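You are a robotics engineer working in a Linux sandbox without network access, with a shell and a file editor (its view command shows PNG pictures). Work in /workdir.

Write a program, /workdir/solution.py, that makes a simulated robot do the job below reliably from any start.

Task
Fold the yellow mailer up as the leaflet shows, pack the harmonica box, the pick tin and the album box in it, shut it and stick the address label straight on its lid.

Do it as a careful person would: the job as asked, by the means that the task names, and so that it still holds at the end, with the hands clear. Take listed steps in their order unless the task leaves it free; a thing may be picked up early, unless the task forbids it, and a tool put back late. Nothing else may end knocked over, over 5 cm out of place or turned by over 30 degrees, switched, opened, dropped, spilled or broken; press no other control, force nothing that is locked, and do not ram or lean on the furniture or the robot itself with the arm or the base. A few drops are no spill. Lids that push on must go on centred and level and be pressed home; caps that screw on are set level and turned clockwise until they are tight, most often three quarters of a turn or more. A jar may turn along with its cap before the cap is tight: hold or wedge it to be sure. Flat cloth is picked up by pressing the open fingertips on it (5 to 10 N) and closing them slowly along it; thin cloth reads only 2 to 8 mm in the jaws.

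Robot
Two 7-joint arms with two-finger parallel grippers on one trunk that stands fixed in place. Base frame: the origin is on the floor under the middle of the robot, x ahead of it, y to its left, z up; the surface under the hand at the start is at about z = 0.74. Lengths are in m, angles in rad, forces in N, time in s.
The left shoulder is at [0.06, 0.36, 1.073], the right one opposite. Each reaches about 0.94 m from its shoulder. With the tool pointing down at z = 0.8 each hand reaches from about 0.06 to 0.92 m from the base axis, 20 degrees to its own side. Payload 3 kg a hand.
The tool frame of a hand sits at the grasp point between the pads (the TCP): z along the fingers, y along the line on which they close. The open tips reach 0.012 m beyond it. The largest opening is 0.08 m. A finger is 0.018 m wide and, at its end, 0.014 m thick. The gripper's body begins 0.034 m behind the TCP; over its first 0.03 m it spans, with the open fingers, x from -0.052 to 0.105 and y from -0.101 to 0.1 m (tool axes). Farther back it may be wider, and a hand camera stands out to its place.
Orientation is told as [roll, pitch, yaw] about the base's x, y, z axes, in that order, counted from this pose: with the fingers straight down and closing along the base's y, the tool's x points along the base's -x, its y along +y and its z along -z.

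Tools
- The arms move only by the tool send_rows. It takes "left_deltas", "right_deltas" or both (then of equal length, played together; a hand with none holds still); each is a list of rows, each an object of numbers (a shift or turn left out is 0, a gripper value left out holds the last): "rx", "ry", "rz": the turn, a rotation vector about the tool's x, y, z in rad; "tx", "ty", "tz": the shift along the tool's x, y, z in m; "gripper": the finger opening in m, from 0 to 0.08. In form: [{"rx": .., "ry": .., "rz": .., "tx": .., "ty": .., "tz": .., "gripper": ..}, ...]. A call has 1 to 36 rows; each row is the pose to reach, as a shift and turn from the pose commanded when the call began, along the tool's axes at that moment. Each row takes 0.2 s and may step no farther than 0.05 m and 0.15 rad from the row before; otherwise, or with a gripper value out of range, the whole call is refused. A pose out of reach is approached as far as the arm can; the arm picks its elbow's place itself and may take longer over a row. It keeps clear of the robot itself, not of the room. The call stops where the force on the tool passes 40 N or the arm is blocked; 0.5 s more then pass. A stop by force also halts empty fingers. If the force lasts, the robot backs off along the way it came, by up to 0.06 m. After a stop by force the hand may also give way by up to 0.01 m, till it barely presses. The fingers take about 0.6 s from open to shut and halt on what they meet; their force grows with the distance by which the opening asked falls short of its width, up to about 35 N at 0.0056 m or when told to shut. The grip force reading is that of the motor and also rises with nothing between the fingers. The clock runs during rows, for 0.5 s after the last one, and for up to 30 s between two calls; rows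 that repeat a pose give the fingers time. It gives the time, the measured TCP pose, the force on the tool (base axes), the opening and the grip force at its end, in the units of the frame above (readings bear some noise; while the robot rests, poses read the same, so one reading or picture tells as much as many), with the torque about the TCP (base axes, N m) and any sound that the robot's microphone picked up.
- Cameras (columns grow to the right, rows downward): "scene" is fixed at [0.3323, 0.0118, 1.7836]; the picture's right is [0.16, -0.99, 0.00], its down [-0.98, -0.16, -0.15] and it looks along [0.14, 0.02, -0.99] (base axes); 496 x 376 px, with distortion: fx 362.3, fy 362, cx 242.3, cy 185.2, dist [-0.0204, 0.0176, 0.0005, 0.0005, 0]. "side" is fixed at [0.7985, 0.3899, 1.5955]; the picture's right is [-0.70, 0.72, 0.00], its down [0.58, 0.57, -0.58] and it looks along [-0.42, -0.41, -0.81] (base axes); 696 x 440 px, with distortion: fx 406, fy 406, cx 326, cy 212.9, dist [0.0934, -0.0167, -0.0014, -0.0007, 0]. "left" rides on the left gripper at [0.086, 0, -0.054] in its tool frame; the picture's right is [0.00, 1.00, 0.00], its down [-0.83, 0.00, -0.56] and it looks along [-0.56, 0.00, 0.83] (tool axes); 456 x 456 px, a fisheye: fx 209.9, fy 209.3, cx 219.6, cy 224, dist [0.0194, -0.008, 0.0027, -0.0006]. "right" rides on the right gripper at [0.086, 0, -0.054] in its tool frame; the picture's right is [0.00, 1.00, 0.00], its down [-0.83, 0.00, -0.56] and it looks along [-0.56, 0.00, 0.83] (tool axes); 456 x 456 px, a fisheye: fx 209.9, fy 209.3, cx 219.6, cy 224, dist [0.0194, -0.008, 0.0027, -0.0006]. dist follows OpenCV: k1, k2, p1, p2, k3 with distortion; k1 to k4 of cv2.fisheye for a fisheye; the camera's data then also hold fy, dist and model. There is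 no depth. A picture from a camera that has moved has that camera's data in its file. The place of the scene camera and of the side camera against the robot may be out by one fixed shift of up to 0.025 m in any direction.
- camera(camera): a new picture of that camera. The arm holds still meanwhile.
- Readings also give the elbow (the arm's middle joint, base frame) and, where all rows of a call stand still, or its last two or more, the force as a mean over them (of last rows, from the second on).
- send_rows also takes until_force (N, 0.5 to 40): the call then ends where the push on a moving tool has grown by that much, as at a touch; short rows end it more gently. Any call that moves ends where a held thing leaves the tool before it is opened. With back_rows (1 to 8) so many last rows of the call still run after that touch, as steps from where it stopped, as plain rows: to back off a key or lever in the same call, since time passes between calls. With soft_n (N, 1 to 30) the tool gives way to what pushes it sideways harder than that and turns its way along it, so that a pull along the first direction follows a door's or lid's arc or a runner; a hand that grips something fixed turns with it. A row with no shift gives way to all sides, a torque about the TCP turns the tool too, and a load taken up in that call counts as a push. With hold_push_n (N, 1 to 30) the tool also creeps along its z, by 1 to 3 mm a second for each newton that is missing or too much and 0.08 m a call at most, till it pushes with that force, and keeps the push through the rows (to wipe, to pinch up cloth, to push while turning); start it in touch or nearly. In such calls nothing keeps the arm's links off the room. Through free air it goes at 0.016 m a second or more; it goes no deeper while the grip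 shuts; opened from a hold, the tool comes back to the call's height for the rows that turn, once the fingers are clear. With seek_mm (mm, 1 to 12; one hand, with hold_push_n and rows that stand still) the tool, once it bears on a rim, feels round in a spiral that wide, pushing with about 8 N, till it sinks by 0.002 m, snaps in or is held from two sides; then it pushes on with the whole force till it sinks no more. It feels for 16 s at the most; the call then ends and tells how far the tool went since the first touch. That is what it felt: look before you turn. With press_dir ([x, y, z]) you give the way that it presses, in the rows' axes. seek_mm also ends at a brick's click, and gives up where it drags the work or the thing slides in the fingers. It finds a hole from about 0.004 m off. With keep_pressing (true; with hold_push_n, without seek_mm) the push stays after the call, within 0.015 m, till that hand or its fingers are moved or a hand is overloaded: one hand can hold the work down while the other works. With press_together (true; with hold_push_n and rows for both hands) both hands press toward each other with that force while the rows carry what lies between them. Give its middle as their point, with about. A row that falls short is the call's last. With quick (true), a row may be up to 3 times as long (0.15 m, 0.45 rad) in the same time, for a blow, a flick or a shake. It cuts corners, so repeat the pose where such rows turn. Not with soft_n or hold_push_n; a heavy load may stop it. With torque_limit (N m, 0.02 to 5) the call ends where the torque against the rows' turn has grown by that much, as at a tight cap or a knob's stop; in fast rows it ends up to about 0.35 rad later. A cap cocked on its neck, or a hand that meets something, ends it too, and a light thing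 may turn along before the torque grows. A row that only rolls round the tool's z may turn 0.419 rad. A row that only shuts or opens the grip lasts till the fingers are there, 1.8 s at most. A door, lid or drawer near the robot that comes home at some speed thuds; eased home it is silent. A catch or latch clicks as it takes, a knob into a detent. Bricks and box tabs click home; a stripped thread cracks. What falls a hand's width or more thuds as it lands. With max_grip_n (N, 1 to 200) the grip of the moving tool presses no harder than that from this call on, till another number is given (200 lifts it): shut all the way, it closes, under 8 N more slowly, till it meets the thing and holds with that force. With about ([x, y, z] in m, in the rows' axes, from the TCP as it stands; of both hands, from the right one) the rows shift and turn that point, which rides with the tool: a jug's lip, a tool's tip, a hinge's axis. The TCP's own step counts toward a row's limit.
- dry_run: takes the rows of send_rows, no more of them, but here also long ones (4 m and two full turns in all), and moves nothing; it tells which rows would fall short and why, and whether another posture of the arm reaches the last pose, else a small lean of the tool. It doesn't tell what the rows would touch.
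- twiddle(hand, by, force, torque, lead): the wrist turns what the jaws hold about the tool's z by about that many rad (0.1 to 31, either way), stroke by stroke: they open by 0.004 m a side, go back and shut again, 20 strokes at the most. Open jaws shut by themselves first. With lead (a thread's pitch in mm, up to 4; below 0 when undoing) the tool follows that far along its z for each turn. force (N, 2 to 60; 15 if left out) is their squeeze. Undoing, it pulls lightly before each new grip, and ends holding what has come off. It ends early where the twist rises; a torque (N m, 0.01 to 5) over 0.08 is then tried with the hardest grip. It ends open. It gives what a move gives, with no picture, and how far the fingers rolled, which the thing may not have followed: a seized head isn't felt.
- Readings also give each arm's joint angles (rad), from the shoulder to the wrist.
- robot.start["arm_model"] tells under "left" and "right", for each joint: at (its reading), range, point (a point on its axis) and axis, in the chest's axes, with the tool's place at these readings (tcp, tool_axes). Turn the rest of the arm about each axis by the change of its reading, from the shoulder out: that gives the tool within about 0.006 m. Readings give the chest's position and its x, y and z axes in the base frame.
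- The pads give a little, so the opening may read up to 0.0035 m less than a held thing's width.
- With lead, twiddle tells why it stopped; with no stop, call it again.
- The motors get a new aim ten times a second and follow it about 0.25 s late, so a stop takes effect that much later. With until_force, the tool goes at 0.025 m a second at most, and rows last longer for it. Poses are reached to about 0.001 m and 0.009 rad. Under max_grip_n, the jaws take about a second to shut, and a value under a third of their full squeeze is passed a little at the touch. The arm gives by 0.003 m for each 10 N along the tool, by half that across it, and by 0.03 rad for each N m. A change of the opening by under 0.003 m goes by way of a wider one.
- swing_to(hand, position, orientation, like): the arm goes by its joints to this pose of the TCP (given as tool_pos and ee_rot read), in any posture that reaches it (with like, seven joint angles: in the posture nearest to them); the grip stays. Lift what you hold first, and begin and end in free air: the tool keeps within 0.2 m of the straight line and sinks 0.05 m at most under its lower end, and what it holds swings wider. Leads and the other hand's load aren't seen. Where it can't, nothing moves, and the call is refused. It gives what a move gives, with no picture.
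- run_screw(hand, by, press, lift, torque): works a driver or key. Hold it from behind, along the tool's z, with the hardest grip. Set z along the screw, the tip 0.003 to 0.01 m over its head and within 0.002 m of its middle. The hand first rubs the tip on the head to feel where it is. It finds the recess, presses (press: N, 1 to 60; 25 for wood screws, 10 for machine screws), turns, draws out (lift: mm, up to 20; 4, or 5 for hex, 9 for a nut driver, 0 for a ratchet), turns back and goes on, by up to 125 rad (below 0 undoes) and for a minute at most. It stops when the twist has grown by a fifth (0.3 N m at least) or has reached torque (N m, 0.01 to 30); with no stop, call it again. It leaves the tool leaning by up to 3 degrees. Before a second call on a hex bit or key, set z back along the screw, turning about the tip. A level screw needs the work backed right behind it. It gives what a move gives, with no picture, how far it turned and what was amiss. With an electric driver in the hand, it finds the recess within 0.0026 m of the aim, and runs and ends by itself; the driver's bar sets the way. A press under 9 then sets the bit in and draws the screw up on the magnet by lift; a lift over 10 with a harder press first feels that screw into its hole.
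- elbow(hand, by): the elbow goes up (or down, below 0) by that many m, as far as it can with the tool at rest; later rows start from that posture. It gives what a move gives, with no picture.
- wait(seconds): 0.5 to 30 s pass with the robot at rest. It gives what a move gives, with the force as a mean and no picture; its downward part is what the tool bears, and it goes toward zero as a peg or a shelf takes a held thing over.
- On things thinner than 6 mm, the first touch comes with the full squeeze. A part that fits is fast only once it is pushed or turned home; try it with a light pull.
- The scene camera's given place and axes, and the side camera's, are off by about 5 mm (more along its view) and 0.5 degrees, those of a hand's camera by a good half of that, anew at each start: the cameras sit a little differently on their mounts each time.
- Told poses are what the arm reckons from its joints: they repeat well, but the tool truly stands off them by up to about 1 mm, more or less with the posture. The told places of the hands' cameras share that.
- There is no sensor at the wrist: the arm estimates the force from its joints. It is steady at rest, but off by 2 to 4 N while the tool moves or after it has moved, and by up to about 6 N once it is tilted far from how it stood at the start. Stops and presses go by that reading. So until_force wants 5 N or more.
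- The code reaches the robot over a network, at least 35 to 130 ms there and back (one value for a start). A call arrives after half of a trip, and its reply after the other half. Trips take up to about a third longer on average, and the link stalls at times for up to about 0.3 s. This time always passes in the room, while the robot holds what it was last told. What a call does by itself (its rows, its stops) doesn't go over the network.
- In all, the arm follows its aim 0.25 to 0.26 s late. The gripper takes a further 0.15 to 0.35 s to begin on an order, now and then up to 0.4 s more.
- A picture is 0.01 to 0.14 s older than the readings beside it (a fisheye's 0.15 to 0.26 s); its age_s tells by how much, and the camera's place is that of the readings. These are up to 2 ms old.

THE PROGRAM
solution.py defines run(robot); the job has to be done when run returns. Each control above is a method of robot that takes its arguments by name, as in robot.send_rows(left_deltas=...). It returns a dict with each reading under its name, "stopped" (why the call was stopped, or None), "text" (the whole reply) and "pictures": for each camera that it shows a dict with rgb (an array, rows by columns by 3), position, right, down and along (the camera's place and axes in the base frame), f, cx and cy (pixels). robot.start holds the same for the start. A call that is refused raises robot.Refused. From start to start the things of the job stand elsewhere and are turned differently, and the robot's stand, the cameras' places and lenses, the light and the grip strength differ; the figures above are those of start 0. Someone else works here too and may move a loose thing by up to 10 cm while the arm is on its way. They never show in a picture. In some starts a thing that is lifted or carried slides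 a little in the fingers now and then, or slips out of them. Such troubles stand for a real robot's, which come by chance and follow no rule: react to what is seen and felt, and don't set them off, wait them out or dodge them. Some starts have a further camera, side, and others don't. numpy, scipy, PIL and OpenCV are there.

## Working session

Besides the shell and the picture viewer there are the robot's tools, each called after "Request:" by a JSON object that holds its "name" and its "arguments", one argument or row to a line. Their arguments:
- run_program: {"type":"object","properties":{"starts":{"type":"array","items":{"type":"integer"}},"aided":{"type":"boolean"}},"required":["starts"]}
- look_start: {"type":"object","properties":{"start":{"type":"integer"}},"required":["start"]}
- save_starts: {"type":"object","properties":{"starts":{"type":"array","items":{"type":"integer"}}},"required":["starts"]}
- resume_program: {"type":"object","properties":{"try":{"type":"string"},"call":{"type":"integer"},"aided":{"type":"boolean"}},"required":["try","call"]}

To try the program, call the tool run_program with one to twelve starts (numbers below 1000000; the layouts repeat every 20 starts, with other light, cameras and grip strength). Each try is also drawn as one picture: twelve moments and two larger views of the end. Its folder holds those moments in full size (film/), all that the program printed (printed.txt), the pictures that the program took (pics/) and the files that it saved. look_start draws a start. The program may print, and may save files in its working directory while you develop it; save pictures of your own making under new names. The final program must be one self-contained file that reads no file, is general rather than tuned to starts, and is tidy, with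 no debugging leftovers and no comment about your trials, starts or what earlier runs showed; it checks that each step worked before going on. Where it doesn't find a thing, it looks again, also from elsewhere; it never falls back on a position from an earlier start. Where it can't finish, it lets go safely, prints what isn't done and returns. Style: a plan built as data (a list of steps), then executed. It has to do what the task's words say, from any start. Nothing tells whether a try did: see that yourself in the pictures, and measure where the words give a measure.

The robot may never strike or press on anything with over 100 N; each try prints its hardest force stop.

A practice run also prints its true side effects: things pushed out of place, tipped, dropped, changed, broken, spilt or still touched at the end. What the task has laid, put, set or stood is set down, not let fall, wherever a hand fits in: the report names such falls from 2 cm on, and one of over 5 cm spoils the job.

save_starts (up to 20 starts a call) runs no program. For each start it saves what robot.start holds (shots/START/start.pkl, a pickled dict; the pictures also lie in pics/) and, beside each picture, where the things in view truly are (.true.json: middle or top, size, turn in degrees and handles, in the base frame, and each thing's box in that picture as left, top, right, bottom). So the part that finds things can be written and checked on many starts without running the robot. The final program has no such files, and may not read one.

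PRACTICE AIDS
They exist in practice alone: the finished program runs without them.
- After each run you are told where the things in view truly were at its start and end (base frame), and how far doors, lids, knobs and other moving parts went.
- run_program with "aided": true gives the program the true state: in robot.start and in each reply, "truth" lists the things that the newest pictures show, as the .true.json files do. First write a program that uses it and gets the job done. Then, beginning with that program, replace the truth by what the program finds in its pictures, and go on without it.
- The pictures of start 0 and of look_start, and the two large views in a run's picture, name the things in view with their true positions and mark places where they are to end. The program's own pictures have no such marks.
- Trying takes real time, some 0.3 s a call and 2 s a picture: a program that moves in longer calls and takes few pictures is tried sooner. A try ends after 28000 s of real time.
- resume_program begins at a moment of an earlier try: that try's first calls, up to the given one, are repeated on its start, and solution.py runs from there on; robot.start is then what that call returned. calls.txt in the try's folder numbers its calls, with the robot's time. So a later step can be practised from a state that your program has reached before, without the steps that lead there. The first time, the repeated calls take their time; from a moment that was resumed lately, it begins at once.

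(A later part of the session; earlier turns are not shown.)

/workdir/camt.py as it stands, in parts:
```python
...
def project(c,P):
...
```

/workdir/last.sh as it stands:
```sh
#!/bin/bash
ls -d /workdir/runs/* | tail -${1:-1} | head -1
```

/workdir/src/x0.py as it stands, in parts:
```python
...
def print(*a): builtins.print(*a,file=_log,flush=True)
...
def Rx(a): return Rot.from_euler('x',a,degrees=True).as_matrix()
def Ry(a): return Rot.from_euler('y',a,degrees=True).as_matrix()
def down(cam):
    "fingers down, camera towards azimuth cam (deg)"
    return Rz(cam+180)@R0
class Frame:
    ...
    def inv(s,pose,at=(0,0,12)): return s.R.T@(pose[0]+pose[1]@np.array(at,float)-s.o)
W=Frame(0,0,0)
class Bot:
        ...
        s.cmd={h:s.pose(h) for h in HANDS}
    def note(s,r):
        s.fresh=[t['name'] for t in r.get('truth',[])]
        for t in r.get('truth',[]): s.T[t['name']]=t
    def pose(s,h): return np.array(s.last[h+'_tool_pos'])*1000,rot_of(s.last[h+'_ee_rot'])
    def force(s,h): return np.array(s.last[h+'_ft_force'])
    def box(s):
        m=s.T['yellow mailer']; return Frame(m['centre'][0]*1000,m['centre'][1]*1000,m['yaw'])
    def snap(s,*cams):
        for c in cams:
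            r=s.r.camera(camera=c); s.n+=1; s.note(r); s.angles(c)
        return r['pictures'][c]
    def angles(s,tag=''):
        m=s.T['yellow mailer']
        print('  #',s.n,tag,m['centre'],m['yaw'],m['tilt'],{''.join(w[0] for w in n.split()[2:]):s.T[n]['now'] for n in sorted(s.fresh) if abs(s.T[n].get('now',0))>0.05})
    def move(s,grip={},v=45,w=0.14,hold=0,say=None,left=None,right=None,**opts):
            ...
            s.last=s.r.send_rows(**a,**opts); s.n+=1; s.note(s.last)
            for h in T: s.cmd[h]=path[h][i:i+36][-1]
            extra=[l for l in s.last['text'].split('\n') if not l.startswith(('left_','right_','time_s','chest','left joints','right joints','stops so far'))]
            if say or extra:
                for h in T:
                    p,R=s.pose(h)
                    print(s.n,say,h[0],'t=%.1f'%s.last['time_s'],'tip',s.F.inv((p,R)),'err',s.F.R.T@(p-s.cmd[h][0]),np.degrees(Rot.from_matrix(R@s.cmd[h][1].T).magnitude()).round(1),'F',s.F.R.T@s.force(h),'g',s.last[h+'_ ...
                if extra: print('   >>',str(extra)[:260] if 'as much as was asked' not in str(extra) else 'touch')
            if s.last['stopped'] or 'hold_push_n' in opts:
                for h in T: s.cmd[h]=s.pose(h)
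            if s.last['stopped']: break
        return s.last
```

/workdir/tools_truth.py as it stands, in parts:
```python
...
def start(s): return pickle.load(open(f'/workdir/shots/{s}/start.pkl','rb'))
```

```bash
cd /workdir; cat $(./last.sh)/log.txt
```

```text
  # 0  [0.471, 0.091, 0.742] -97.0 0 {}
4 press l t=10.1 tip [ -0.  100.3   6.4] err [-0.   0.3  5.4] 0.1 F [-2.2 -5.8 10.6] g 0.06
4 press r t=10.1 tip [  25.1 -141.7    0.2] err [ 0.2  0.3 -0.3] 0.2 F [-0.2  0.7  0.2] g 0.0
5 arc r t=14.2 tip [ 25.  -99.1  45.1] err [0.  0.5 0.2] 0.1 F [ 0.6 -0.4 -2.4] g 0.0
  # 5  [0.476, 0.09, 0.741] -97.0 0 {'fw': 0.9, 'lbe': 0.1, 'llw': 0.1, 'rbe': 0.2, 'rlw': 0.1, 'row': 0.1}
  # 6 right [0.476, 0.09, 0.741] -97.0 0 {'fw': 0.9, 'lbe': 0.1, 'llw': 0.1, 'rbe': 0.2, 'rlw': 0.1, 'row': 0.1}
7 push r t=15.5 tip [  25.4 -101.7   39.1] err [ 0.4  0.2 -0.1] 0.1 F [0.3 0.3 0.2] g 0.0
  # 7  [0.476, 0.09, 0.741] -97.0 0 {'fw': 0.9, 'lbe': 0.1, 'llw': 0.1, 'rbe': 0.2, 'rlw': 0.1, 'row': 0.1}
8 back r t=17.1 tip [  25.2 -146.5   39.3] err [0.2 0.4 0.1] 0.1 F [-0.3  1.9 -0.6] g 0.0
  # 8  [0.476, 0.09, 0.741] -97.0 0 {'fw': 0.9, 'lbe': 0.1, 'llw': 0.1, 'low': 0.1, 'rbe': 0.2, 'rlw': 0.1}
  # 8  [0.476, 0.09, 0.741] -97.0 0 {'fw': 0.9, 'lbe': 0.1, 'llw': 0.1, 'low': 0.1, 'rbe': 0.2, 'rlw': 0.1}
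10 push r t=25.9 tip [ 24.8 -81.7  39. ] err [-0.2  0.2 -0.2] 0.1 F [ 0.4 -0.1 -3.5] g 0.0
  # 10  [0.476, 0.09, 0.741] -97.0 0 {'fw': 0.9, 'lbe': 0.1, 'llw': 0.1, 'rbe': 0.2, 'rlw': 0.1, 'row': 0.1}
11 back r t=27.7 tip [  25.  -146.9   39.4] err [0.  0.  0.2] 0.1 F [ 0.6  0.9 -1.6] g 0.0
  # 11  [0.476, 0.09, 0.741] -97.0 0 {'fw': 0.9, 'lbe': 0.1, 'llw': 0.1, 'rbe': 0.2, 'rlw': 0.1}
  # 11  [0.476, 0.09, 0.741] -97.0 0 {'fw': 0.9, 'lbe': 0.1, 'llw': 0.1, 'rbe': 0.2, 'rlw': 0.1}
13 push r t=36.8 tip [ 25.1 -61.5  38.9] err [ 0.1  0.4 -0.3] 0.1 F [-0.2 -1.2 -2.4] g 0.0
  # 13  [0.476, 0.09, 0.741] -97.0 0 {'fw': 0.5, 'lbe': 0.1, 'llw': 0.1, 'l': 0.1, 'rbe': 0.2, 'rlw': 0.1}
14 back r t=38.8 tip [  24.8 -146.5   39.2] err [-0.2  0.4 -0. ] 0.1 F [-0.1  0.8 -1.7] g 0.0
  # 14  [0.476, 0.09, 0.741] -97.0 0 {'fw': 0.5, 'lbe': 0.1, 'llw': 0.1, 'l': 0.1, 'rbe': 0.2, 'rlw': 0.1}
  # 14  [0.476, 0.09, 0.741] -97.0 0 {'fw': 0.5, 'lbe': 0.1, 'llw': 0.1, 'l': 0.1, 'rbe': 0.2, 'rlw': 0.1}
16 push r t=48.2 tip [ 25.6 -41.2  39.7] err [0.5 0.8 0.5] 0.1 F [ 0.2 -0.5 -2.3] g 0.0
  # 16  [0.476, 0.09, 0.741] -97.0 0 {'fw': 0.5, 'lbe': 0.1, 'llw': 0.1, 'l': 0.1, 'rbe': 0.2, 'rlw': 0.1}
17 back r t=50.4 tip [  24.9 -145.8   39.4] err [-0.1  1.1  0.2] 0.1 F [ 0.2  2.  -1.8] g 0.0
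  # 17  [0.476, 0.09, 0.741] -97.0 0 {'fw': 0.5, 'lbe': 0.1, 'llw': 0.1, 'l': 0.1, 'rbe': 0.2, 'rlw': 0.1}
  # 17  [0.476, 0.09, 0.741] -97.0 0 {'fw': 0.5, 'lbe': 0.1, 'llw': 0.1, 'l': 0.1, 'rbe': 0.2, 'rlw': 0.1}
19 push r t=60.3 tip [ 25.5 -21.3  39.4] err [0.5 0.6 0.2] 0.1 F [ 0.1 -0.5 -2.9] g 0.0
  # 19  [0.476, 0.09, 0.741] -97.0 0 {'fw': 0.5, 'lbe': 0.1, 'llw': 0.1, 'l': 0.1, 'rbe': 0.2, 'rlw': 0.1}
20 back r t=62.7 tip [  25.5 -146.1   39.4] err [0.5 0.8 0.2] 0.1 F [-0.5  0.1 -1.1] g 0.0
  # 20  [0.476, 0.09, 0.742] -97.0 0 {'fw': 0.5, 'lbe': 0.1, 'llw': 0.1, 'l': 0.1, 'rbe': 0.2, 'rlw': 0.1}
  # 20  [0.476, 0.09, 0.742] -97.0 0 {'fw': 0.5, 'lbe': 0.1, 'llw': 0.1, 'l': 0.1, 'rbe': 0.2, 'rlw': 0.1}
  # 22 side [0.476, 0.09, 0.742] -97.0 0 {'fw': 0.4, 'lbe': 0.1, 'llw': 0.1, 'l': 0.1, 'rbe': 0.2, 'rlw': 0.1}
  # 23 right [0.476, 0.09, 0.742] -97.0 0 {'fw': 0.4, 'lbe': 0.1, 'llw': 0.1, 'l': 0.1, 'rbe': 0.2, 'rlw': 0.1}
```

```bash
cd /workdir; sed -i "s/get('now',0))>0.05/get('now',0))>0.35/" src/x0.py
cat src/x0.py > solution.py; cat >> solution.py <<'E'
def run(robot):
    b=Bot(robot); B=b.F=b.box(); b.angles()
    L=down(90)
    H=Rx(-25)@down(-90)
    H=Ry(-20)@down(180)
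    b.move(left=B((15,20,150),H),right=B((200,-145,200),down(0)),grip={'left':40,'right':0})
    b.move(left=B((15,20,12),H),right=B((25,-150,100),L))
    b.move(right=B((25,-142,6),L))
    b.move(right=B((25,-142,0.3),L),left=B((15,20,-4),H),v=1,say='press')
    b.move(right=B((25,-128,0.3),L),v=1,say='in'); b.snap('right')
    for a in range(1,26,1):
        t=np.radians(a); adv=8.5+a*0.3
        b.move(right=B((25,-56.5+adv-71*np.cos(t),.3+71*np.sin(t)),L,at=(9,0,12)),say='a%d'%a,v=2);print('     L',B.R.T@b.force('left'), b.T['yellow mailer']['centre'],b.T['yellow mailer']['tilt'],b.T['yellow mailer front wall']['now'])
        if a>5 and b.T['yellow mailer front wall']['now']<a/3: break
    b.snap('right')
E
```

```text
(no output)
```

Request:
{"name": "run_program", "arguments": {
  "starts": [9],
  "aided": true
}}

```text
start 9: the program ran to its end; ended at 22 s after 13 calls; force stops 0; side effects: none; picture: runs/007_start9/film.png
truly, at the start (base frame, m): yellow mailer middle [0.471, 0.091, 0.742], turned -97.0 degrees; harmonica box middle [0.318, -0.183, 0.75], turned 88.0 degrees; yellow mailer inside top [0.475, 0.09, 0.743], turned -97.0 degrees; pick tin middle [0.459, -0.188, 0.748], turned -125.0 degrees; album box middle [0.38, -0.203, 0.748], turned -91.0 degrees; address label middle [0.638, 0.314, 0.815], turned -70.0 degrees; yellow mailer left wall top middle [0.492, 0.252, 0.742], turned to -0.0 degrees (shut 90.0, open 0.0); yellow mailer left inner wall middle [0.496, 0.29, 0.742], turned to -0.0 degrees (shut 90.0, open 0.0); yellow mailer left outer wall middle [0.487, 0.214, 0.742], turned to 0.0 degrees (shut 90.0, open 0.0); yellow mailer right inner wall middle [0.446, -0.109, 0.742], turned to -0.0 degrees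 (shut 90.0, open 0.0); yellow mailer left back ear middle [0.575, 0.189, 0.742], turned to -0.0 degrees (shut 90.0, open 0.0); yellow mailer right back ear middle [0.548, -0.03, 0.742], turned to -0.0 degrees (shut 90.0, open 0.0); label feeder middle [0.674, 0.327, 0.777], turned -70.0 degrees; yellow mailer right lid wing middle [0.639, -0.035, 0.742], turned to -0.0 degrees (shut 90.0, open 0.0); yellow mailer right wall top middle [0.451, -0.071, 0.742], turned to -0.0 degrees (shut 90.0, open 0.0); yellow mailer left front ear middle [0.395, 0.211, 0.742], turned to -0.0 degrees (shut 90.0, open 0.0)
truly, at the end (base frame, m): yellow mailer middle [0.471, 0.091, 0.742], turned -97.0 degrees; harmonica box middle [0.318, -0.183, 0.75], turned 88.0 degrees; yellow mailer inside top [0.475, 0.09, 0.743], turned -97.0 degrees; pick tin middle [0.459, -0.188, 0.748], turned -125.0 degrees; album box middle [0.38, -0.203, 0.748], turned -91.0 degrees; address label middle [0.638, 0.314, 0.815], turned -70.0 degrees; yellow mailer right front ear middle [0.368, -0.007, 0.742], turned to -0.0 degrees (shut 90.0, open 0.0); yellow mailer front wall middle [0.38, 0.102, 0.742], turned to -0.0 degrees (shut 90.0, open 0.0); yellow mailer back wall middle [0.563, 0.079, 0.742], turned to -0.0 degrees (shut 90.0, open 0.0); yellow mailer right outer wall middle [0.456, -0.032, 0.742], turned to 0.0 degrees (shut 90.0, open 0.0); yellow mailer right back ear middle [0.548, -0.03, 0.742], turned to -0.0 degrees (shut 90.0, open 0.0); yellow mailer left outer wall middle [0.487, 0.214, 0.742], turned to 0.0 degrees (shut 90.0, open 0.0); yellow mailer left back ear middle [0.575, 0.189, 0.742], turned to -0.0 degrees (shut 90.0, open 0.0); yellow mailer right wall top middle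 [0.451, -0.071, 0.742], turned to -0.0 degrees (shut 90.0, open 0.0); yellow mailer left front ear middle [0.395, 0.211, 0.742], turned to -0.0 degrees (shut 90.0, open 0.0); yellow mailer lid middle [0.652, 0.068, 0.742], turned to -0.0 degrees (shut 90.0, open 0.0)
truly, parts that move: yellow mailer left wall top turns from 90 (shut) to 0 (open) degrees: -0 at the start, -0 to -0 on the way, -0 at the end; yellow mailer left inner wall turns from 90 (shut) to 0 (open) degrees: -0 at the start, -0 to -0 on the way, -0 at the end; yellow mailer left outer wall turns from 90 (shut) to 0 (open) degrees: 0 at the start, 0 to 0 on the way, 0 at the end; yellow mailer right inner wall turns from 90 (shut) to 0 (open) degrees: -0 at the start, -0 to -0 on the way, -0 at the end; yellow mailer left back ear turns from 90 (shut) to 0 (open) degrees: -0 at the start, -0 to -0 on the way, -0 at the end; yellow mailer right back ear turns from 90 (shut) to 0 (open) degrees: -0 at the start, -0 to -0 on the way, -0 at the end; yellow mailer right lid wing turns from 90 (shut) to 0 (open) degrees: -0 at the start, -0 to -0 on the way, -0 at the end; yellow mailer right wall top turns from 90 (shut) to 0 (open) degrees: -0 at the start, -0 to -0 on the way, -0 at the end
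```

```bash
cd /workdir; cat $(./last.sh)/log.txt
```

```text
  # 0  [0.471, 0.091, 0.742] -97.0 0 {}
2 None l t=8.6 tip [15.3 19.7 23.2] err [ 0.3 -0.3 11.2] 0.2 F [ 0.1  0.8 -2.5] g 0.04
2 None r t=8.6 tip [  51.9 -149.2  114.6] err [26.9  0.8 14.6] 13.5 F [-0.1 -0.6 -0.3] g 0.0
   >> ['right hand out of reach, approached as far as the arm can: row 11 (row 11: the arm would meet the other arm; short by 0.014 m and 0.105 rad)']
4 press l t=13.5 tip [14.7 20.3  7.8] err [-0.3  0.2 11.8] 0.2 F [ 0.2 -1.9 -0.7] g 0.04
4 press r t=13.5 tip [  53.5 -141.5   15.6] err [28.4  0.5 15.3] 13.6 F [-0.2  0.2 -0.9] g 0.0
5 in r t=17.1 tip [  56.5 -127.9   15.2] err [31.5  0.  14.9] 13.3 F [-1.3 -3.2  0.3] g 0.0
  # 6 right [0.471, 0.091, 0.742] -97.0 0 {}
7 a1 r t=17.9 tip [  57.  -127.3   16. ] err [32.   0.3 14.5] 13.3 F [-0.9 -2.8 -1.1] g 0.0
     L [0.2 0.7 0.2] [0.471, 0.091, 0.742] 0 -0.0
8 a2 r t=18.7 tip [  56.5 -127.4   17.4] err [31.5 -0.1 14.6] 13.3 F [-0.7 -2.9 -2.3] g 0.0
     L [-0.9  1.6  0.8] [0.471, 0.091, 0.742] 0 -0.0
9 a3 r t=19.4 tip [  57.4 -127.1   18.2] err [32.4 -0.1 14.2] 13.2 F [-1.3 -3.4 -2.4] g 0.0
     L [-0.6  2.2  1.6] [0.471, 0.091, 0.742] 0 -0.0
10 a4 r t=20.2 tip [  56.9 -126.7   19.2] err [31.9 -0.2 13.9] 13.2 F [-1.1 -3.7 -3. ] g 0.0
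     L [-1.2  3.2  2. ] [0.471, 0.091, 0.742] 0 -0.0
11 a5 r t=21.0 tip [  57.7 -125.8   21. ] err [32.7  0.3 14.5] 13.1 F [-1.3 -4.1 -2.9] g 0.0
     L [-0.4  3.5  1.6] [0.471, 0.091, 0.742] 0 -0.0
12 a6 r t=21.8 tip [  57.2 -125.6   22. ] err [32.1  0.1 14.3] 13.1 F [-0.4 -4.4 -2.8] g 0.0
     L [-0.6  3.9  0.7] [0.471, 0.091, 0.742] 0 -0.0
  # 13 right [0.471, 0.091, 0.742] -97.0 0 {}
```

```bash
cd /workdir; sed -i "s/if s.last\['stopped'\] or 'hold_push_n' in opts:/if s.last['stopped'] or 'hold_push_n' in opts or 'out of reach' in s.last['text']:/" src/x0.py solution.py
sed -i 's/(15,20,/(-10,50,/g; s/H=Ry(-20)@down(180)/H=Ry(-20)@Rx(-15)@down(180)/; s/B((-10,50,-4)/B((-10,50,-1)/; s/B((-10,50,12)/B((-10,50,18)/; s/'"'left':40/'left':0"'/; s/(25,/(22,/g' solution.py; tail -18 solution.py
```

```text
                for h in T: s.cmd[h]=s.pose(h)
            if s.last['stopped']: break
        return s.last
def run(robot):
    b=Bot(robot); B=b.F=b.box(); b.angles()
    L=down(90)
    H=Rx(-25)@down(-90)
    H=Ry(-20)@Rx(-15)@down(180)
    b.move(left=B((-10,50,150),H),right=B((200,-145,200),down(0)),grip={'left':0,'right':0})
    b.move(left=B((-10,50,18),H),right=B((22,-150,100),L))
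    b.move(right=B((22,-142,6),L))
    b.move(right=B((22,-142,0.3),L),left=B((-10,50,-1),H),v=1,say='press')
    b.move(right=B((22,-128,0.3),L),v=1,say='in'); b.snap('right')
    for a in range(1,26,1):
        t=np.radians(a); adv=8.5+a*0.3
        b.move(right=B((22,-56.5+adv-71*np.cos(t),.3+71*np.sin(t)),L,at=(9,0,12)),say='a%d'%a,v=2);print('     L',B.R.T@b.force('left'), b.T['yellow mailer']['centre'],b.T['yellow mailer']['tilt'],b.T['yellow mailer front wall']['now'])
        if a>5 and b.T['yellow mailer front wall']['now']<a/3: break
    b.snap('right')
```

Request:
{"name": "run_program", "arguments": {
  "starts": [9],
  "aided": true
}}

```text
start 9: the program ran to its end; ended at 20 s after 13 calls; force stops 0; side effects: order box is still touched; order box front is still touched; order box back is still touched; picture: runs/008_start9/film.png
truly, at the start (base frame, m): yellow mailer middle [0.471, 0.091, 0.742], turned -97.0 degrees; harmonica box middle [0.318, -0.183, 0.75], turned 88.0 degrees; yellow mailer inside top [0.475, 0.09, 0.743], turned -97.0 degrees; pick tin middle [0.459, -0.188, 0.748], turned -125.0 degrees; album box middle [0.38, -0.203, 0.748], turned -91.0 degrees; address label middle [0.638, 0.314, 0.815], turned -70.0 degrees; yellow mailer left wall top middle [0.492, 0.252, 0.742], turned to -0.0 degrees (shut 90.0, open 0.0); yellow mailer left inner wall middle [0.496, 0.29, 0.742], turned to -0.0 degrees (shut 90.0, open 0.0); yellow mailer left outer wall middle [0.487, 0.214, 0.742], turned to 0.0 degrees (shut 90.0, open 0.0); yellow mailer right inner wall middle [0.446, -0.109, 0.742], turned to -0.0 degrees (shut 90.0, open 0.0); yellow mailer left back ear middle [0.575, 0.189, 0.742],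 turned to -0.0 degrees (shut 90.0, open 0.0); yellow mailer right back ear middle [0.548, -0.03, 0.742], turned to -0.0 degrees (shut 90.0, open 0.0); label feeder middle [0.674, 0.327, 0.777], turned -70.0 degrees; yellow mailer right lid wing middle [0.639, -0.035, 0.742], turned to -0.0 degrees (shut 90.0, open 0.0); yellow mailer right wall top middle [0.451, -0.071, 0.742], turned to -0.0 degrees (shut 90.0, open 0.0); yellow mailer left front ear middle [0.395, 0.211, 0.742], turned to -0.0 degrees (shut 90.0, open 0.0)
truly, at the end (base frame, m): yellow mailer middle [0.477, 0.09, 0.743], turned -97.0 degrees; harmonica box middle [0.318, -0.183, 0.75], turned 88.0 degrees; yellow mailer inside top [0.481, 0.089, 0.744], turned -97.0 degrees; pick tin middle [0.459, -0.188, 0.748], turned -125.0 degrees; album box middle [0.38, -0.203, 0.748], turned -91.0 degrees; address label middle [0.638, 0.314, 0.815], turned -70.0 degrees; yellow mailer back wall middle [0.568, 0.079, 0.741], turned to 1.4 degrees (shut 90.0, open 0.0); yellow mailer front wall middle [0.386, 0.101, 0.746], turned to 1.0 degrees (shut 90.0, open 0.0); yellow mailer right front ear middle [0.374, -0.009, 0.746], turned to -0.0 degrees (shut 90.0, open 0.0); yellow mailer left back ear middle [0.58, 0.189, 0.742], turned to 0.1 degrees (shut 90.0, open 0.0); yellow mailer left outer wall middle [0.491, 0.213, 0.743], turned to 0.1 degrees (shut 90.0, open 0.0); yellow mailer right back ear middle [0.554, -0.03, 0.742], turned to 0.1 degrees (shut 90.0, open 0.0); yellow mailer lid middle [0.658, 0.069, 0.742], turned to -0.0 degrees (shut 90.0, open 0.0); yellow mailer left front ear middle [0.4, 0.21, 0.746], turned to 0.0 degrees (shut 90.0, open 0.0); yellow mailer right outer wall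 middle [0.462, -0.033, 0.743], turned to 0.1 degrees (shut 90.0, open 0.0); yellow mailer left wall top middle [0.496, 0.252, 0.743], turned to -0.0 degrees (shut 90.0, open 0.0)
truly, parts that move: yellow mailer left wall top turns from 90 (shut) to 0 (open) degrees: -0 at the start, -0 to -0 on the way, -0 at the end; yellow mailer left inner wall turns from 90 (shut) to 0 (open) degrees: -0 at the start, -0 to -0 on the way, -0 at the end; yellow mailer left outer wall turns from 90 (shut) to 0 (open) degrees: 0 at the start, 0 to 0.1 on the way, 0.1 at the end; yellow mailer right inner wall turns from 90 (shut) to 0 (open) degrees: -0 at the start, -0 to -0 on the way, -0 at the end; yellow mailer left back ear turns from 90 (shut) to 0 (open) degrees: -0 at the start, -0 to 0.1 on the way, 0.1 at the end; yellow mailer right back ear turns from 90 (shut) to 0 (open) degrees: -0 at the start, -0 to 0.1 on the way, 0.1 at the end; yellow mailer right lid wing turns from 90 (shut) to 0 (open) degrees: -0 at the start, -0 to -0 on the way, -0 at the end; yellow mailer right wall top turns from 90 (shut) to 0 (open) degrees: -0 at the start, -0 to -0 on the way, -0 at the end
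```

```bash
cd /workdir; cat $(./last.sh)/log.txt
```

```text
  # 0  [0.471, 0.091, 0.742] -97.0 0 {}
4 press l t=11.7 tip [-10.   50.4   6.8] err [0.1 0.3 7.8] 0.4 F [-1.7 -6.1 18.3] g 0.0
4 press r t=11.7 tip [  22.  -141.7    0.3] err [0.  0.2 0. ] 0.2 F [ 0.4  0.8 -0.9] g 0.0
5 in r t=15.2 tip [  22.5 -131.8    0.2] err [ 0.5 -3.7 -0.1] 0.3 F [  1.2 -11.1   0.7] g 0.0
  # 6 right [0.475, 0.09, 0.742] -97.0 0 {}
7 a1 r t=16.1 tip [  22.5 -131.7    0.3] err [ 0.5 -3.9 -1.2] 0.3 F [  2.  -10.5  -0.9] g 0.0
     L [-1.2  1.8 17.1] [0.475, 0.09, 0.742] 0 -0.1
8 a2 r t=16.8 tip [  23.  -130.8    1.5] err [ 1.  -3.4 -1.3] 0.4 F [  1.3 -10.6  -1. ] g 0.0
     L [-0.7  1.5 16.6] [0.476, 0.09, 0.742] 0 -0.1
9 a3 r t=17.6 tip [  23.3 -130.9    2.2] err [ 1.2 -3.8 -1.8] 0.4 F [  1.7 -10.3  -1.3] g 0.0
     L [-0.4  1.9 16.8] [0.476, 0.09, 0.742] 1 0.1
10 a4 r t=18.4 tip [  23.1 -130.6    3.5] err [ 1.1 -3.9 -1.8] 0.4 F [ 1.8 -9.9 -2. ] g 0.0
     L [-0.8  2.1 17.3] [0.476, 0.09, 0.742] 1 0.4
11 a5 r t=19.1 tip [  23.2 -130.3    4.7] err [ 1.1 -4.  -1.8] 0.4 F [  1.5 -10.   -2.1] g 0.0
     L [-0.4  3.6 16.2] [0.477, 0.09, 0.743] 1 0.7
12 a6 r t=19.9 tip [  22.9 -130.3    6.2] err [ 0.8 -4.5 -1.5] 0.4 F [  2.4 -11.5  -2.2] g 0.0
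     L [-0.7  4.4 16.4] [0.477, 0.09, 0.743] 1 1.0
  # 13 right [0.477, 0.09, 0.743] -97.0 1 {'bw': 1.4, 'fw': 1.0}
```

```bash
cd /workdir; cat > arm.py <<'E'
"Franka model (mm). Left arm is the mirror image of the right, with equal joint readings."
import numpy as np
from scipy.spatial.transform import Rotation as Rot
LO=np.array([-2.862,-1.728,-2.862,0.105,-2.862,-0.576,-3.648]); HI=np.array([2.862,1.728,2.862,3.037,2.862,3.124,2.077])
MIR=np.diag([1.,-1,1])
DH=[(0,0,0),(0,0,-1),(0,316,1),(82.5,0,1),(-82.5,384,-1),(0,0,1),(88,0,1)]
SG=np.array([1,1,1,-1,1,-1,1.]); OF=np.array([0,0,0,0,0,np.pi,np.pi/4])
def frames(q):
    t=SG*q+OF; p=np.array([60,-360,1073.]); R=np.eye(3); F=[]
    for (a,d,al),x in zip(DH,t):
        p=p+R[:,0]*a
        if al: R=R@np.array([[1,0,0],[0,0,-al],[0,al,0]])
        p=p+R[:,2]*d; c,s=np.cos(x),np.sin(x); R=R@np.array([[c,-s,0],[s,c,0],[0,0,1]]); F.append((p,R))
    c,s=np.cos(.75*np.pi),np.sin(.75*np.pi)
    F.append((p+R[:,2]*207,R@np.array([[c,-s,0],[s,c,0],[0,0,1]])))
    return F
def mirror(h,p,R): return (p,R) if h=='right' else (MIR@p,MIR@R@MIR)
def fk(h,q): return mirror(h,*frames(q)[-1])
REST=np.array([0.1,-0.2,0.1,2.35,0,1.0,-0.785])
def ik(h,q,p,R,it=30,pull=0.0):
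    p,R=mirror(h,p,R); q=np.array(q,float)
    for _ in range(it):
        F=frames(q); e=np.r_[(p-F[-1][0])/1000,Rot.from_matrix(R@F[-1][1].T).as_rotvec()*0.3]
        if np.abs(e).max()<2e-5 and _>0: break
        J=np.array([np.r_[np.cross(f[1][:,2],F[-1][0]-f[0])/1000,f[1][:,2]*0.3]*g for f,g in zip(F,SG)]).T
        w=np.ones(7)
        for k in range(2):
            Ji=w[:,None]*J.T@np.linalg.inv(J*w@J.T+1e-5*np.eye(6)); dq=Ji@e
            if _==0: dq+=(np.eye(7)-Ji@J)@(w*pull*(REST-q)*[1,1,1,1,1,1,0])
            bad=((q+dq>HI)|(q+dq<LO))
            if not bad.any(): break
            w[bad]=1e-3
        q=np.clip(q+dq*min(1,0.2/(np.abs(dq).max()+1e-9)),LO,HI)
    return q,np.abs(e).max()*1000
def line(a,b,r0,r1,n): return [(*(np.array(a)+(np.array(b)-np.array(a))*t),r0+(r1-r0)*t) for t in np.linspace(0,1,n)]
SPH={1:line((0,0,-60),(0,0,70),60,60,3)+line((0,-60,0),(0,-200,0),60,58,4),
 2:line((0,0,-110),(82,50,0),58,56,4),
 3:line((0,0,55),(-82,110,0),56,58,4),
 4:line((0,0,-260),(0,35,-195),56,50,3)+line((0,62,-165),(0,92,-70),36,30,5)+[(0,80,-25,45),(0,72,0,50)],
 5:line((0,0,-20),(0,0,12),48,46,2)+line((88,-30,0),(88,45,0),46,46,4)+[(45,15,8,48)],
 6:[(0,0,70,45),(0,0,90,45),(40,40,82,26),(55,55,82,22)],
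 7:line((0,-72,-72),(0,72,-72),30,30,7)+line((0,-82,-54),(0,82,-54),21,21,9)+line((0,0,-25),(0,0,0),20,13,3)+[(90,0,-60,22),(60,0,-66,12),(40,0,-70,12)]}
def spheres(h,q):
    F=frames(np.array(q)); P=[];r=[];L=[]
    for k,S in SPH.items():
        S=np.array(S,float); P.append(F[k][0]+S[:,:3]@F[k][1].T); r+=list(S[:,3]); L+=[k+1]*len(S)
    P=np.vstack(P); return (P if h=='right' else P@MIR),np.array(r),np.array(L)
def gap(ql,qr):
    A,a,la=spheres('left',ql); B,b,lb=spheres('right',qr)
    D=np.linalg.norm(A[:,None]-B,axis=2)-a[:,None]-b; i,j=np.unravel_index(D.argmin(),D.shape); return round(D[i,j]),int(la[i]),int(lb[j])
def walk(h,q,p,R,n=25,pull=0.02):
    p0,R0=fk(h,q); rv=Rot.from_matrix(R0.T@R).as_rotvec()
    for t in np.linspace(0,1,n+1)[1:]: q,e=ik(h,q,p0+(p-p0)*t,R0@Rot.from_rotvec(rv*t).as_matrix(),pull=pull)
    return q,e
E
python3 -c "
from arm import *; from camt import *; from tools_truth import *
ims=[]
for s,cam in ((0,'scene'),(0,'side'),(4,'scene'),(9,'side')):
    d=start(s); c=d['pictures'][cam]; k=500/c['rgb'].shape[0]; im=cv2.resize(c['rgb'],None,fx=k,fy=k); M=np.zeros(im.shape[:2],np.uint8)
    for h in ('left','right'):
        q=np.array(d[h+'_joint angles']); print(fk(h,q)[0].round(1),d[h+'_tool_pos'],np.diag(fk(h,q)[1]).round(3))
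        P,r,L=spheres(h,q)
        for p,rr in zip(P/1000,r/1000):
            u=(project(c,p)+.5)*k; z=(p-c['position'])@c['along']; cv2.circle(M,(int(u[0]),int(u[1])),int(rr/z*c['f']*k),255,-1)
    cv2.drawContours(im,cv2.findContours(M,cv2.RETR_LIST,1)[0],-1,(255,0,255),1); ims.append(im)
cv2.imwrite('v/m.png',np.vstack([np.hstack(ims[:2]),np.hstack(ims[2:])])[:,:,::-1])
"
```

```text
[ 483.9  190.4 1024.2] [0.4835, 0.1903, 1.024] [-1.  1. -1.]
[ 532.5 -280.9 1076.1] [0.5326, -0.2803, 1.0758] [-1.  1. -1.]
[ 483.9  190.4 1024.2] [0.4835, 0.1903, 1.024] [-1.  1. -1.]
[ 532.5 -280.9 1076.1] [0.5326, -0.2803, 1.0758] [-1.  1. -1.]
[ 573.3  142.2 1058.9] [0.5738, 0.1432, 1.0597] [-1.  1. -1.]
[ 475.6 -351.8 1046.7] [0.4757, -0.3512, 1.0469] [-1.  1. -1.]
[ 525.8  259.6 1013.5] [0.5255, 0.2592, 1.0133] [-1.  1. -1.]
[ 578.4 -181.8  983.5] [0.5781, -0.1811, 0.9831] [-1.  1. -1.]
```

View /workdir/v/m.png

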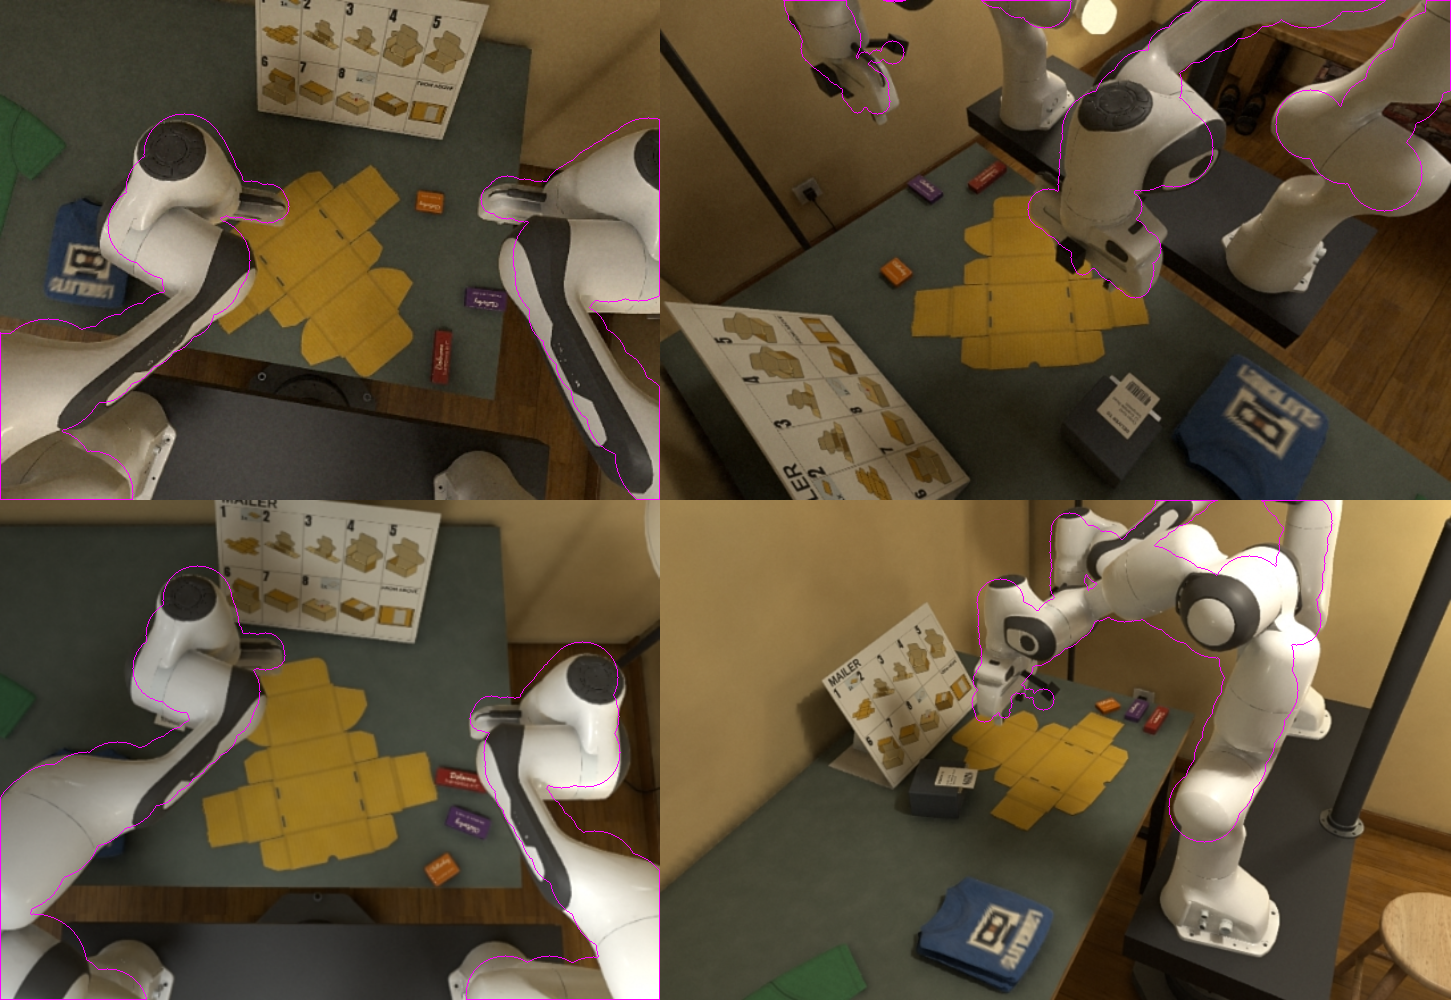

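```bash
cd /workdir; python3 - <<'E'
s=open('src/x0.py').read()
s=s.replace("    def note(s,r):\n","    def note(s,r):\n        open('replies.jsonl','a').write(json.dumps({k:v for k,v in r.items() if k not in ('pictures','text','arm_model')},default=str)+'\\n')\n")
open('src/x0.py','w').write(s)
E
cat src/x0.py > solution.py; cat >> solution.py <<'E'
def run(robot):
    b=Bot(robot); B=b.F=b.box(); b.angles()
    C=Rx(-56)@down(90)
    for cam,g in ((180,0),(270,0),(270,40),(90,40)):
        b.move(left=W((450,130,300),C,at=(86,0,-54)),right=W((450,-90,260),down(cam)),grip={'right':g},hold=3,say='view'); b.snap('left')
    L=down(90)
    H=Ry(-28)@Rx(-8)@down(210)
    b.move(left=B((-100,50,250),down(180)),right=B((200,-145,200),down(-90)))
    b.move(left=B((0,20,150),H),right=B((200,-145,200),down(0)),grip={'left':0,'right':0})
    b.move(left=B((0,20,18),H),right=B((22,-150,100),L))
    b.move(right=B((22,-142,6),L))
    b.move(right=B((22,-142,0.3),L),left=B((0,20,1),H),v=1,say='press')
    b.move(right=B((22,-128,0.3),L),v=1,say='in')
    def rep(): print('     L',B.R.T@b.force('left'), b.T['yellow mailer']['centre'],b.T['yellow mailer']['tilt'],b.T['yellow mailer front wall']['now'])
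    b.snap('right')
    for a in list(range(2,26,2))+[30,35,40,45]:
        t=np.radians(a); adv=8.5+min(a,30)*0.3
        b.move(right=B((22,-56.5+adv-71*np.cos(t),.3+71*np.sin(t)),Rx(np.clip((a-16)*1.5,0,40))@L,at=(9,0,12)),say='a%d'%a,v=2); rep()
    if b.T['yellow mailer front wall']['now']<10: return
    B=b.F=b.box()
    L2=Rx(40)@L
    for y in (-95,-75,-55,-40):
        b.move(right=B((25,y,45),L2,at=(9,0,12)),say='push',v=10,hold=2); rep()
        b.move(right=B((25,-140,45),L2,at=(9,0,12)),say='back',v=20,hold=2); rep()
        b.note(robot.wait(seconds=5)); rep()
        b.move(right=[B((25,-140,16),L2,at=(9,0,12)),B((25,-105,16),L2,at=(9,0,12))],v=20)
    b.snap('side','right')
E
```

```text
(no output)
```

Request:
{"name": "run_program", "arguments": {
  "starts": [9],
  "aided": true
}}

```text
start 9: the program ran to its end; ended at 57 s after 32 calls; force stops 3, the hardest at 44 N; side effects: order box is still touched; picture: runs/009_start9/film.png
truly, at the start (base frame, m): yellow mailer middle [0.471, 0.091, 0.742], turned -97.0 degrees; harmonica box middle [0.318, -0.183, 0.75], turned 88.0 degrees; yellow mailer inside top [0.475, 0.09, 0.743], turned -97.0 degrees; pick tin middle [0.459, -0.188, 0.748], turned -125.0 degrees; album box middle [0.38, -0.203, 0.748], turned -91.0 degrees; address label middle [0.638, 0.314, 0.815], turned -70.0 degrees; yellow mailer left wall top middle [0.492, 0.252, 0.742], turned to -0.0 degrees (shut 90.0, open 0.0); yellow mailer left inner wall middle [0.496, 0.29, 0.742], turned to -0.0 degrees (shut 90.0, open 0.0); yellow mailer left outer wall middle [0.487, 0.214, 0.742], turned to 0.0 degrees (shut 90.0, open 0.0); yellow mailer right inner wall middle [0.446, -0.109, 0.742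], turned to -0.0 degrees (shut 90.0, open 0.0); yellow mailer left back ear middle [0.575, 0.189, 0.742], turned to -0.0 degrees (shut 90.0, open 0.0); yellow mailer right back ear middle [0.548, -0.03, 0.742], turned to -0.0 degrees (shut 90.0, open 0.0); label feeder middle [0.674, 0.327, 0.777], turned -70.0 degrees; yellow mailer right lid wing middle [0.639, -0.035, 0.742], turned to -0.0 degrees (shut 90.0, open 0.0); yellow mailer right wall top middle [0.451, -0.071, 0.742], turned to -0.0 degrees (shut 90.0, open 0.0); yellow mailer left front ear middle [0.395, 0.211, 0.742], turned to -0.0 degrees (shut 90.0, open 0.0)
truly, at the end (base frame, m): yellow mailer middle [0.481, 0.094, 0.741], turned -97.0 degrees; harmonica box middle [0.318, -0.183, 0.75], turned 88.0 degrees; yellow mailer inside top [0.485, 0.093, 0.743], turned -97.0 degrees; pick tin middle [0.459, -0.188, 0.748], turned -125.0 degrees; album box middle [0.38, -0.203, 0.748], turned -91.0 degrees; address label middle [0.638, 0.314, 0.815], turned -70.0 degrees; yellow mailer front wall middle [0.39, 0.105, 0.742], turned to 0.1 degrees (shut 90.0, open 0.0); yellow mailer back wall middle [0.573, 0.082, 0.742], turned to 0.0 degrees (shut 90.0, open 0.0); yellow mailer right front ear middle [0.378, -0.005, 0.742], turned to 0.0 degrees (shut 90.0, open 0.0); yellow mailer left outer wall middle [0.496, 0.217, 0.742], turned to 0.0 degrees (shut 90.0, open 0.0); yellow mailer left back ear middle [0.585, 0.192, 0.742], turned to 0.0 degrees (shut 90.0, open 0.0); yellow mailer right outer wall middle [0.466, -0.03, 0.741], turned to 0.0 degrees (shut 90.0, open 0.0); yellow mailer right back ear middle [0.558, -0.027, 0.742], turned to 0.1 degrees (shut 90.0, open 0.0); yellow mailer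 left front ear middle [0.405, 0.214, 0.742], turned to -0.0 degrees (shut 90.0, open 0.0); yellow mailer left wall top middle [0.501, 0.255, 0.742], turned to -0.0 degrees (shut 90.0, open 0.0); yellow mailer lid middle [0.662, 0.071, 0.742], turned to -0.0 degrees (shut 90.0, open 0.0)
truly, parts that move: yellow mailer left wall top turns from 90 (shut) to 0 (open) degrees: -0 at the start, -0 to -0 on the way, -0 at the end; yellow mailer left inner wall turns from 90 (shut) to 0 (open) degrees: -0 at the start, -0 to -0 on the way, -0 at the end; yellow mailer left outer wall turns from 90 (shut) to 0 (open) degrees: 0 at the start, 0 to 0 on the way, 0 at the end; yellow mailer right inner wall turns from 90 (shut) to 0 (open) degrees: -0 at the start, -0 to -0 on the way, -0 at the end; yellow mailer left back ear turns from 90 (shut) to 0 (open) degrees: -0 at the start, -0 to -0 on the way, 0 at the end; yellow mailer right back ear turns from 90 (shut) to 0 (open) degrees: -0 at the start, -0 to 0.1 on the way, 0.1 at the end; yellow mailer right lid wing turns from 90 (shut) to 0 (open) degrees: -0 at the start, -0 to -0 on the way, -0 at the end; yellow mailer right wall top turns from 90 (shut) to 0 (open) degrees: -0 at the start, -0 to -0 on the way, -0 at the end
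```

```bash
cd /workdir; cat $(./last.sh)/log.txt; ls $(./last.sh)/pics/*left.png
```

```text
  # 0  [0.471, 0.091, 0.742] -97.0 0 {}
1 view l t=3.8 tip [ 66.  -12.9 334.5] err [0.1 0.2 0.1] 0.2 F [-0.1 -0.  -0.9] g 0.08
1 view r t=3.8 tip [182.4   1.1 260.3] err [ 0.2 -0.1  0.3] 0.0 F [-0.4  1.6 -1.5] g 0.0
  # 2 left [0.471, 0.091, 0.742] -97.0 0 {}
3 view l t=7.4 tip [ 66.  -12.9 334.5] err [0.1 0.2 0.1] 0.2 F [ 0.2  0.3 -0.3] g 0.08
3 view r t=7.4 tip [182.3   1.3 259.9] err [ 0.1  0.1 -0.1] 0.2 F [-0.1  0.2 -1.4] g 0.0
  # 4 left [0.471, 0.091, 0.742] -97.0 0 {}
5 view l t=9.2 tip [ 66.1 -12.9 334.5] err [0.2 0.2 0.1] 0.2 F [ 0.3  0.3 -0.7] g 0.08
5 view r t=9.2 tip [182.2   1.3 259.9] err [-0.   0.1 -0.1] 0.2 F [-0.2 -0.  -1.3] g 0.04
  # 6 left [0.471, 0.091, 0.742] -97.0 0 {}
7 view l t=15.3 tip [ 66.1 -12.9 334.5] err [0.2 0.2 0.1] 0.2 F [-0.1 -0.  -0.5] g 0.08
7 view r t=15.3 tip [182.8   1.4 260. ] err [0.6 0.3 0. ] 0.3 F [-0.9  0.1 -0.4] g 0.04
  # 8 left [0.471, 0.091, 0.742] -97.0 0 {}
12 None r t=25.5 tip [  19.8 -145.2   37.9] err [-1.8 -4.1 31.9] 4.7 F [-0.8 -1.4 -1.5] g 0.0104
   >> ['stopped in row 3 (right hand): the force on the tool passed its limit at 40 N (the readings are from after the stop) (hand on the other arm); the commanded pose is now the measured one']
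13 press l t=33.2 tip [-5.9 23.5  7.1] err [-5.9  3.2  5.2] 2.3 F [-5.1 -7.  25.5] g 0.0
13 press r t=33.2 tip [  19.4 -146.6   17.2] err [-2.  -5.5 14.8] 5.6 F [ 12.5 -17.5  29.1] g 0.0
14 press l t=34.5 tip [-6.6 25.2  7.9] err [-6.6  4.8  6.9] 2.8 F [-1.  -4.3 10.6] g 0.0
14 press r t=34.5 tip [  19.7 -142.6   14.9] err [-1.6 -2.1 14.5] 7.9 F [-0.7  1.1 -1.9] g 0.0
   >> ['stopped in row 2 (right hand): the force on the tool passed its limit at 42 N (the readings are from after the stop) (hand on the other arm); the commanded pose is now the measured one']
15 in r t=39.4 tip [  18.2 -138.4   15.4] err [ -3.1 -11.7  15. ] 7.1 F [-0.4  0.1 -0.7] g 0.0
   >> ['stopped in row 22 (right hand): the force on the tool passed its limit at 44 N (the readings are from after the stop) (hand on the other arm); the commanded pose is now the measured one']
  # 16 right [0.48, 0.093, 0.741] -97.0 0 {}
17 a2 r t=41.8 tip [  15.6 -138.1   15.8] err [ -5.9 -11.6  13. ] 4.5 F [  8.3 -25.1  22.6] g 0.0
     L [-3.1 12.5 -3. ] [0.484, 0.095, 0.741] 0 0.1
18 a4 r t=42.8 tip [  16.1 -137.5   16.7] err [ -5.5 -11.7  11.4] 4.2 F [  5.8 -25.2  19.9] g 0.0
     L [-3.9 14.8 -3.2] [0.484, 0.095, 0.741] 0 0.1
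19 a6 r t=43.8 tip [  16.7 -136.5   17.8] err [ -4.9 -11.4  10.1] 3.8 F [  5.6 -25.2  16.7] g 0.0
     L [-3.8 19.6 -5.6] [0.486, 0.095, 0.741] 0 0.1
20 a8 r t=44.7 tip [  17.  -136.1   18.8] err [ -4.7 -11.9   8.6] 3.5 F [  4.9 -25.6  15.2] g 0.0
     L [-3.8 20.6 -5.7] [0.486, 0.095, 0.741] 0 0.1
21 a10 r t=45.7 tip [  17.4 -135.4   19.8] err [ -4.4 -12.1   7.2] 3.3 F [  4.5 -26.8  13.3] g 0.0
     L [-3.7 22.1 -4.5] [0.486, 0.095, 0.741] 0 0.1
22 a12 r t=46.7 tip [  18.  -134.9   21.1] err [ -3.8 -12.6   6. ] 3.1 F [  4.4 -27.4  11.5] g 0.0
     L [-2.4 22.9 -4.4] [0.486, 0.095, 0.741] 0 0.1
23 a14 r t=47.6 tip [  18.1 -134.2   22.4] err [ -3.8 -13.    4.9] 2.8 F [  4.8 -28.1   8.7] g 0.0
     L [-3.2 25.4 -4.4] [0.487, 0.095, 0.741] 0 0.1
24 a16 r t=48.6 tip [  18.3 -133.6   23.7] err [ -3.5 -13.6   3.8] 2.5 F [  4.8 -28.5   7.9] g 0.0
     L [-3.5 26.5 -3.8] [0.487, 0.096, 0.741] 0 0.1
25 a18 r t=49.6 tip [  21.5 -121.4   22.4] err [-0.5 -2.2  0.6] 0.5 F [ 7.1 -5.6  2.9] g 0.0
     L [-6.   6.4  4.4] [0.483, 0.095, 0.741] 0 0.1
26 a20 r t=50.3 tip [  20.4 -119.8   23. ] err [-1.6 -1.8 -0.6] 1.8 F [ 2.9  0.1 -0.7] g 0.0
     L [-4.   3.1  3.6] [0.482, 0.094, 0.741] 0 0.1
27 a22 r t=51.1 tip [  20.5 -119.1   25.3] err [-1.5 -2.6 -0.1] 1.7 F [ 0.  -0.1 -2.5] g 0.0
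     L [-3.6  1.9  4.7] [0.481, 0.094, 0.741] 0 0.1
28 a24 r t=51.9 tip [  20.4 -116.8   26.7] err [-1.7 -1.9 -0.5] 1.9 F [ 0.2  0.6 -1.8] g 0.0
     L [-2.2  2.8  4.5] [0.481, 0.094, 0.741] 0 0.1
29 a30 r t=53.2 tip [  20.8 -111.2   31.8] err [-1.2 -2.  -0.7] 1.7 F [-1.  -0.2 -2. ] g 0.0
     L [-1.2  2.   4.6] [0.481, 0.094, 0.741] 0 0.1
30 a35 r t=54.4 tip [  20.4 -107.1   36. ] err [-1.6 -1.7 -0.6] 2.0 F [ 0.8 -1.  -2.1] g 0.0
     L [-0.9  3.   4.8] [0.481, 0.094, 0.741] 0 0.1
31 a40 r t=55.5 tip [  20.  -103.2   39.9] err [-1.9 -2.3 -0.6] 1.9 F [ 0.1 -0.8 -2.2] g 0.0
     L [-2.7  1.3  5.2] [0.481, 0.094, 0.741] 0 0.1
32 a45 r t=56.7 tip [ 20.4 -97.6  44.1] err [-1.6 -1.3 -0.4] 1.7 F [-0.2 -0.5 -2.9] g 0.0
     L [-2.6  0.7  5. ] [0.481, 0.094, 0.741] 0 0.1
/workdir/runs/009_start9/pics/000_left.png
/workdir/runs/009_start9/pics/002_left.png
/workdir/runs/009_start9/pics/005_left.png
/workdir/runs/009_start9/pics/007_left.png
/workdir/runs/009_start9/pics/010_left.png
```

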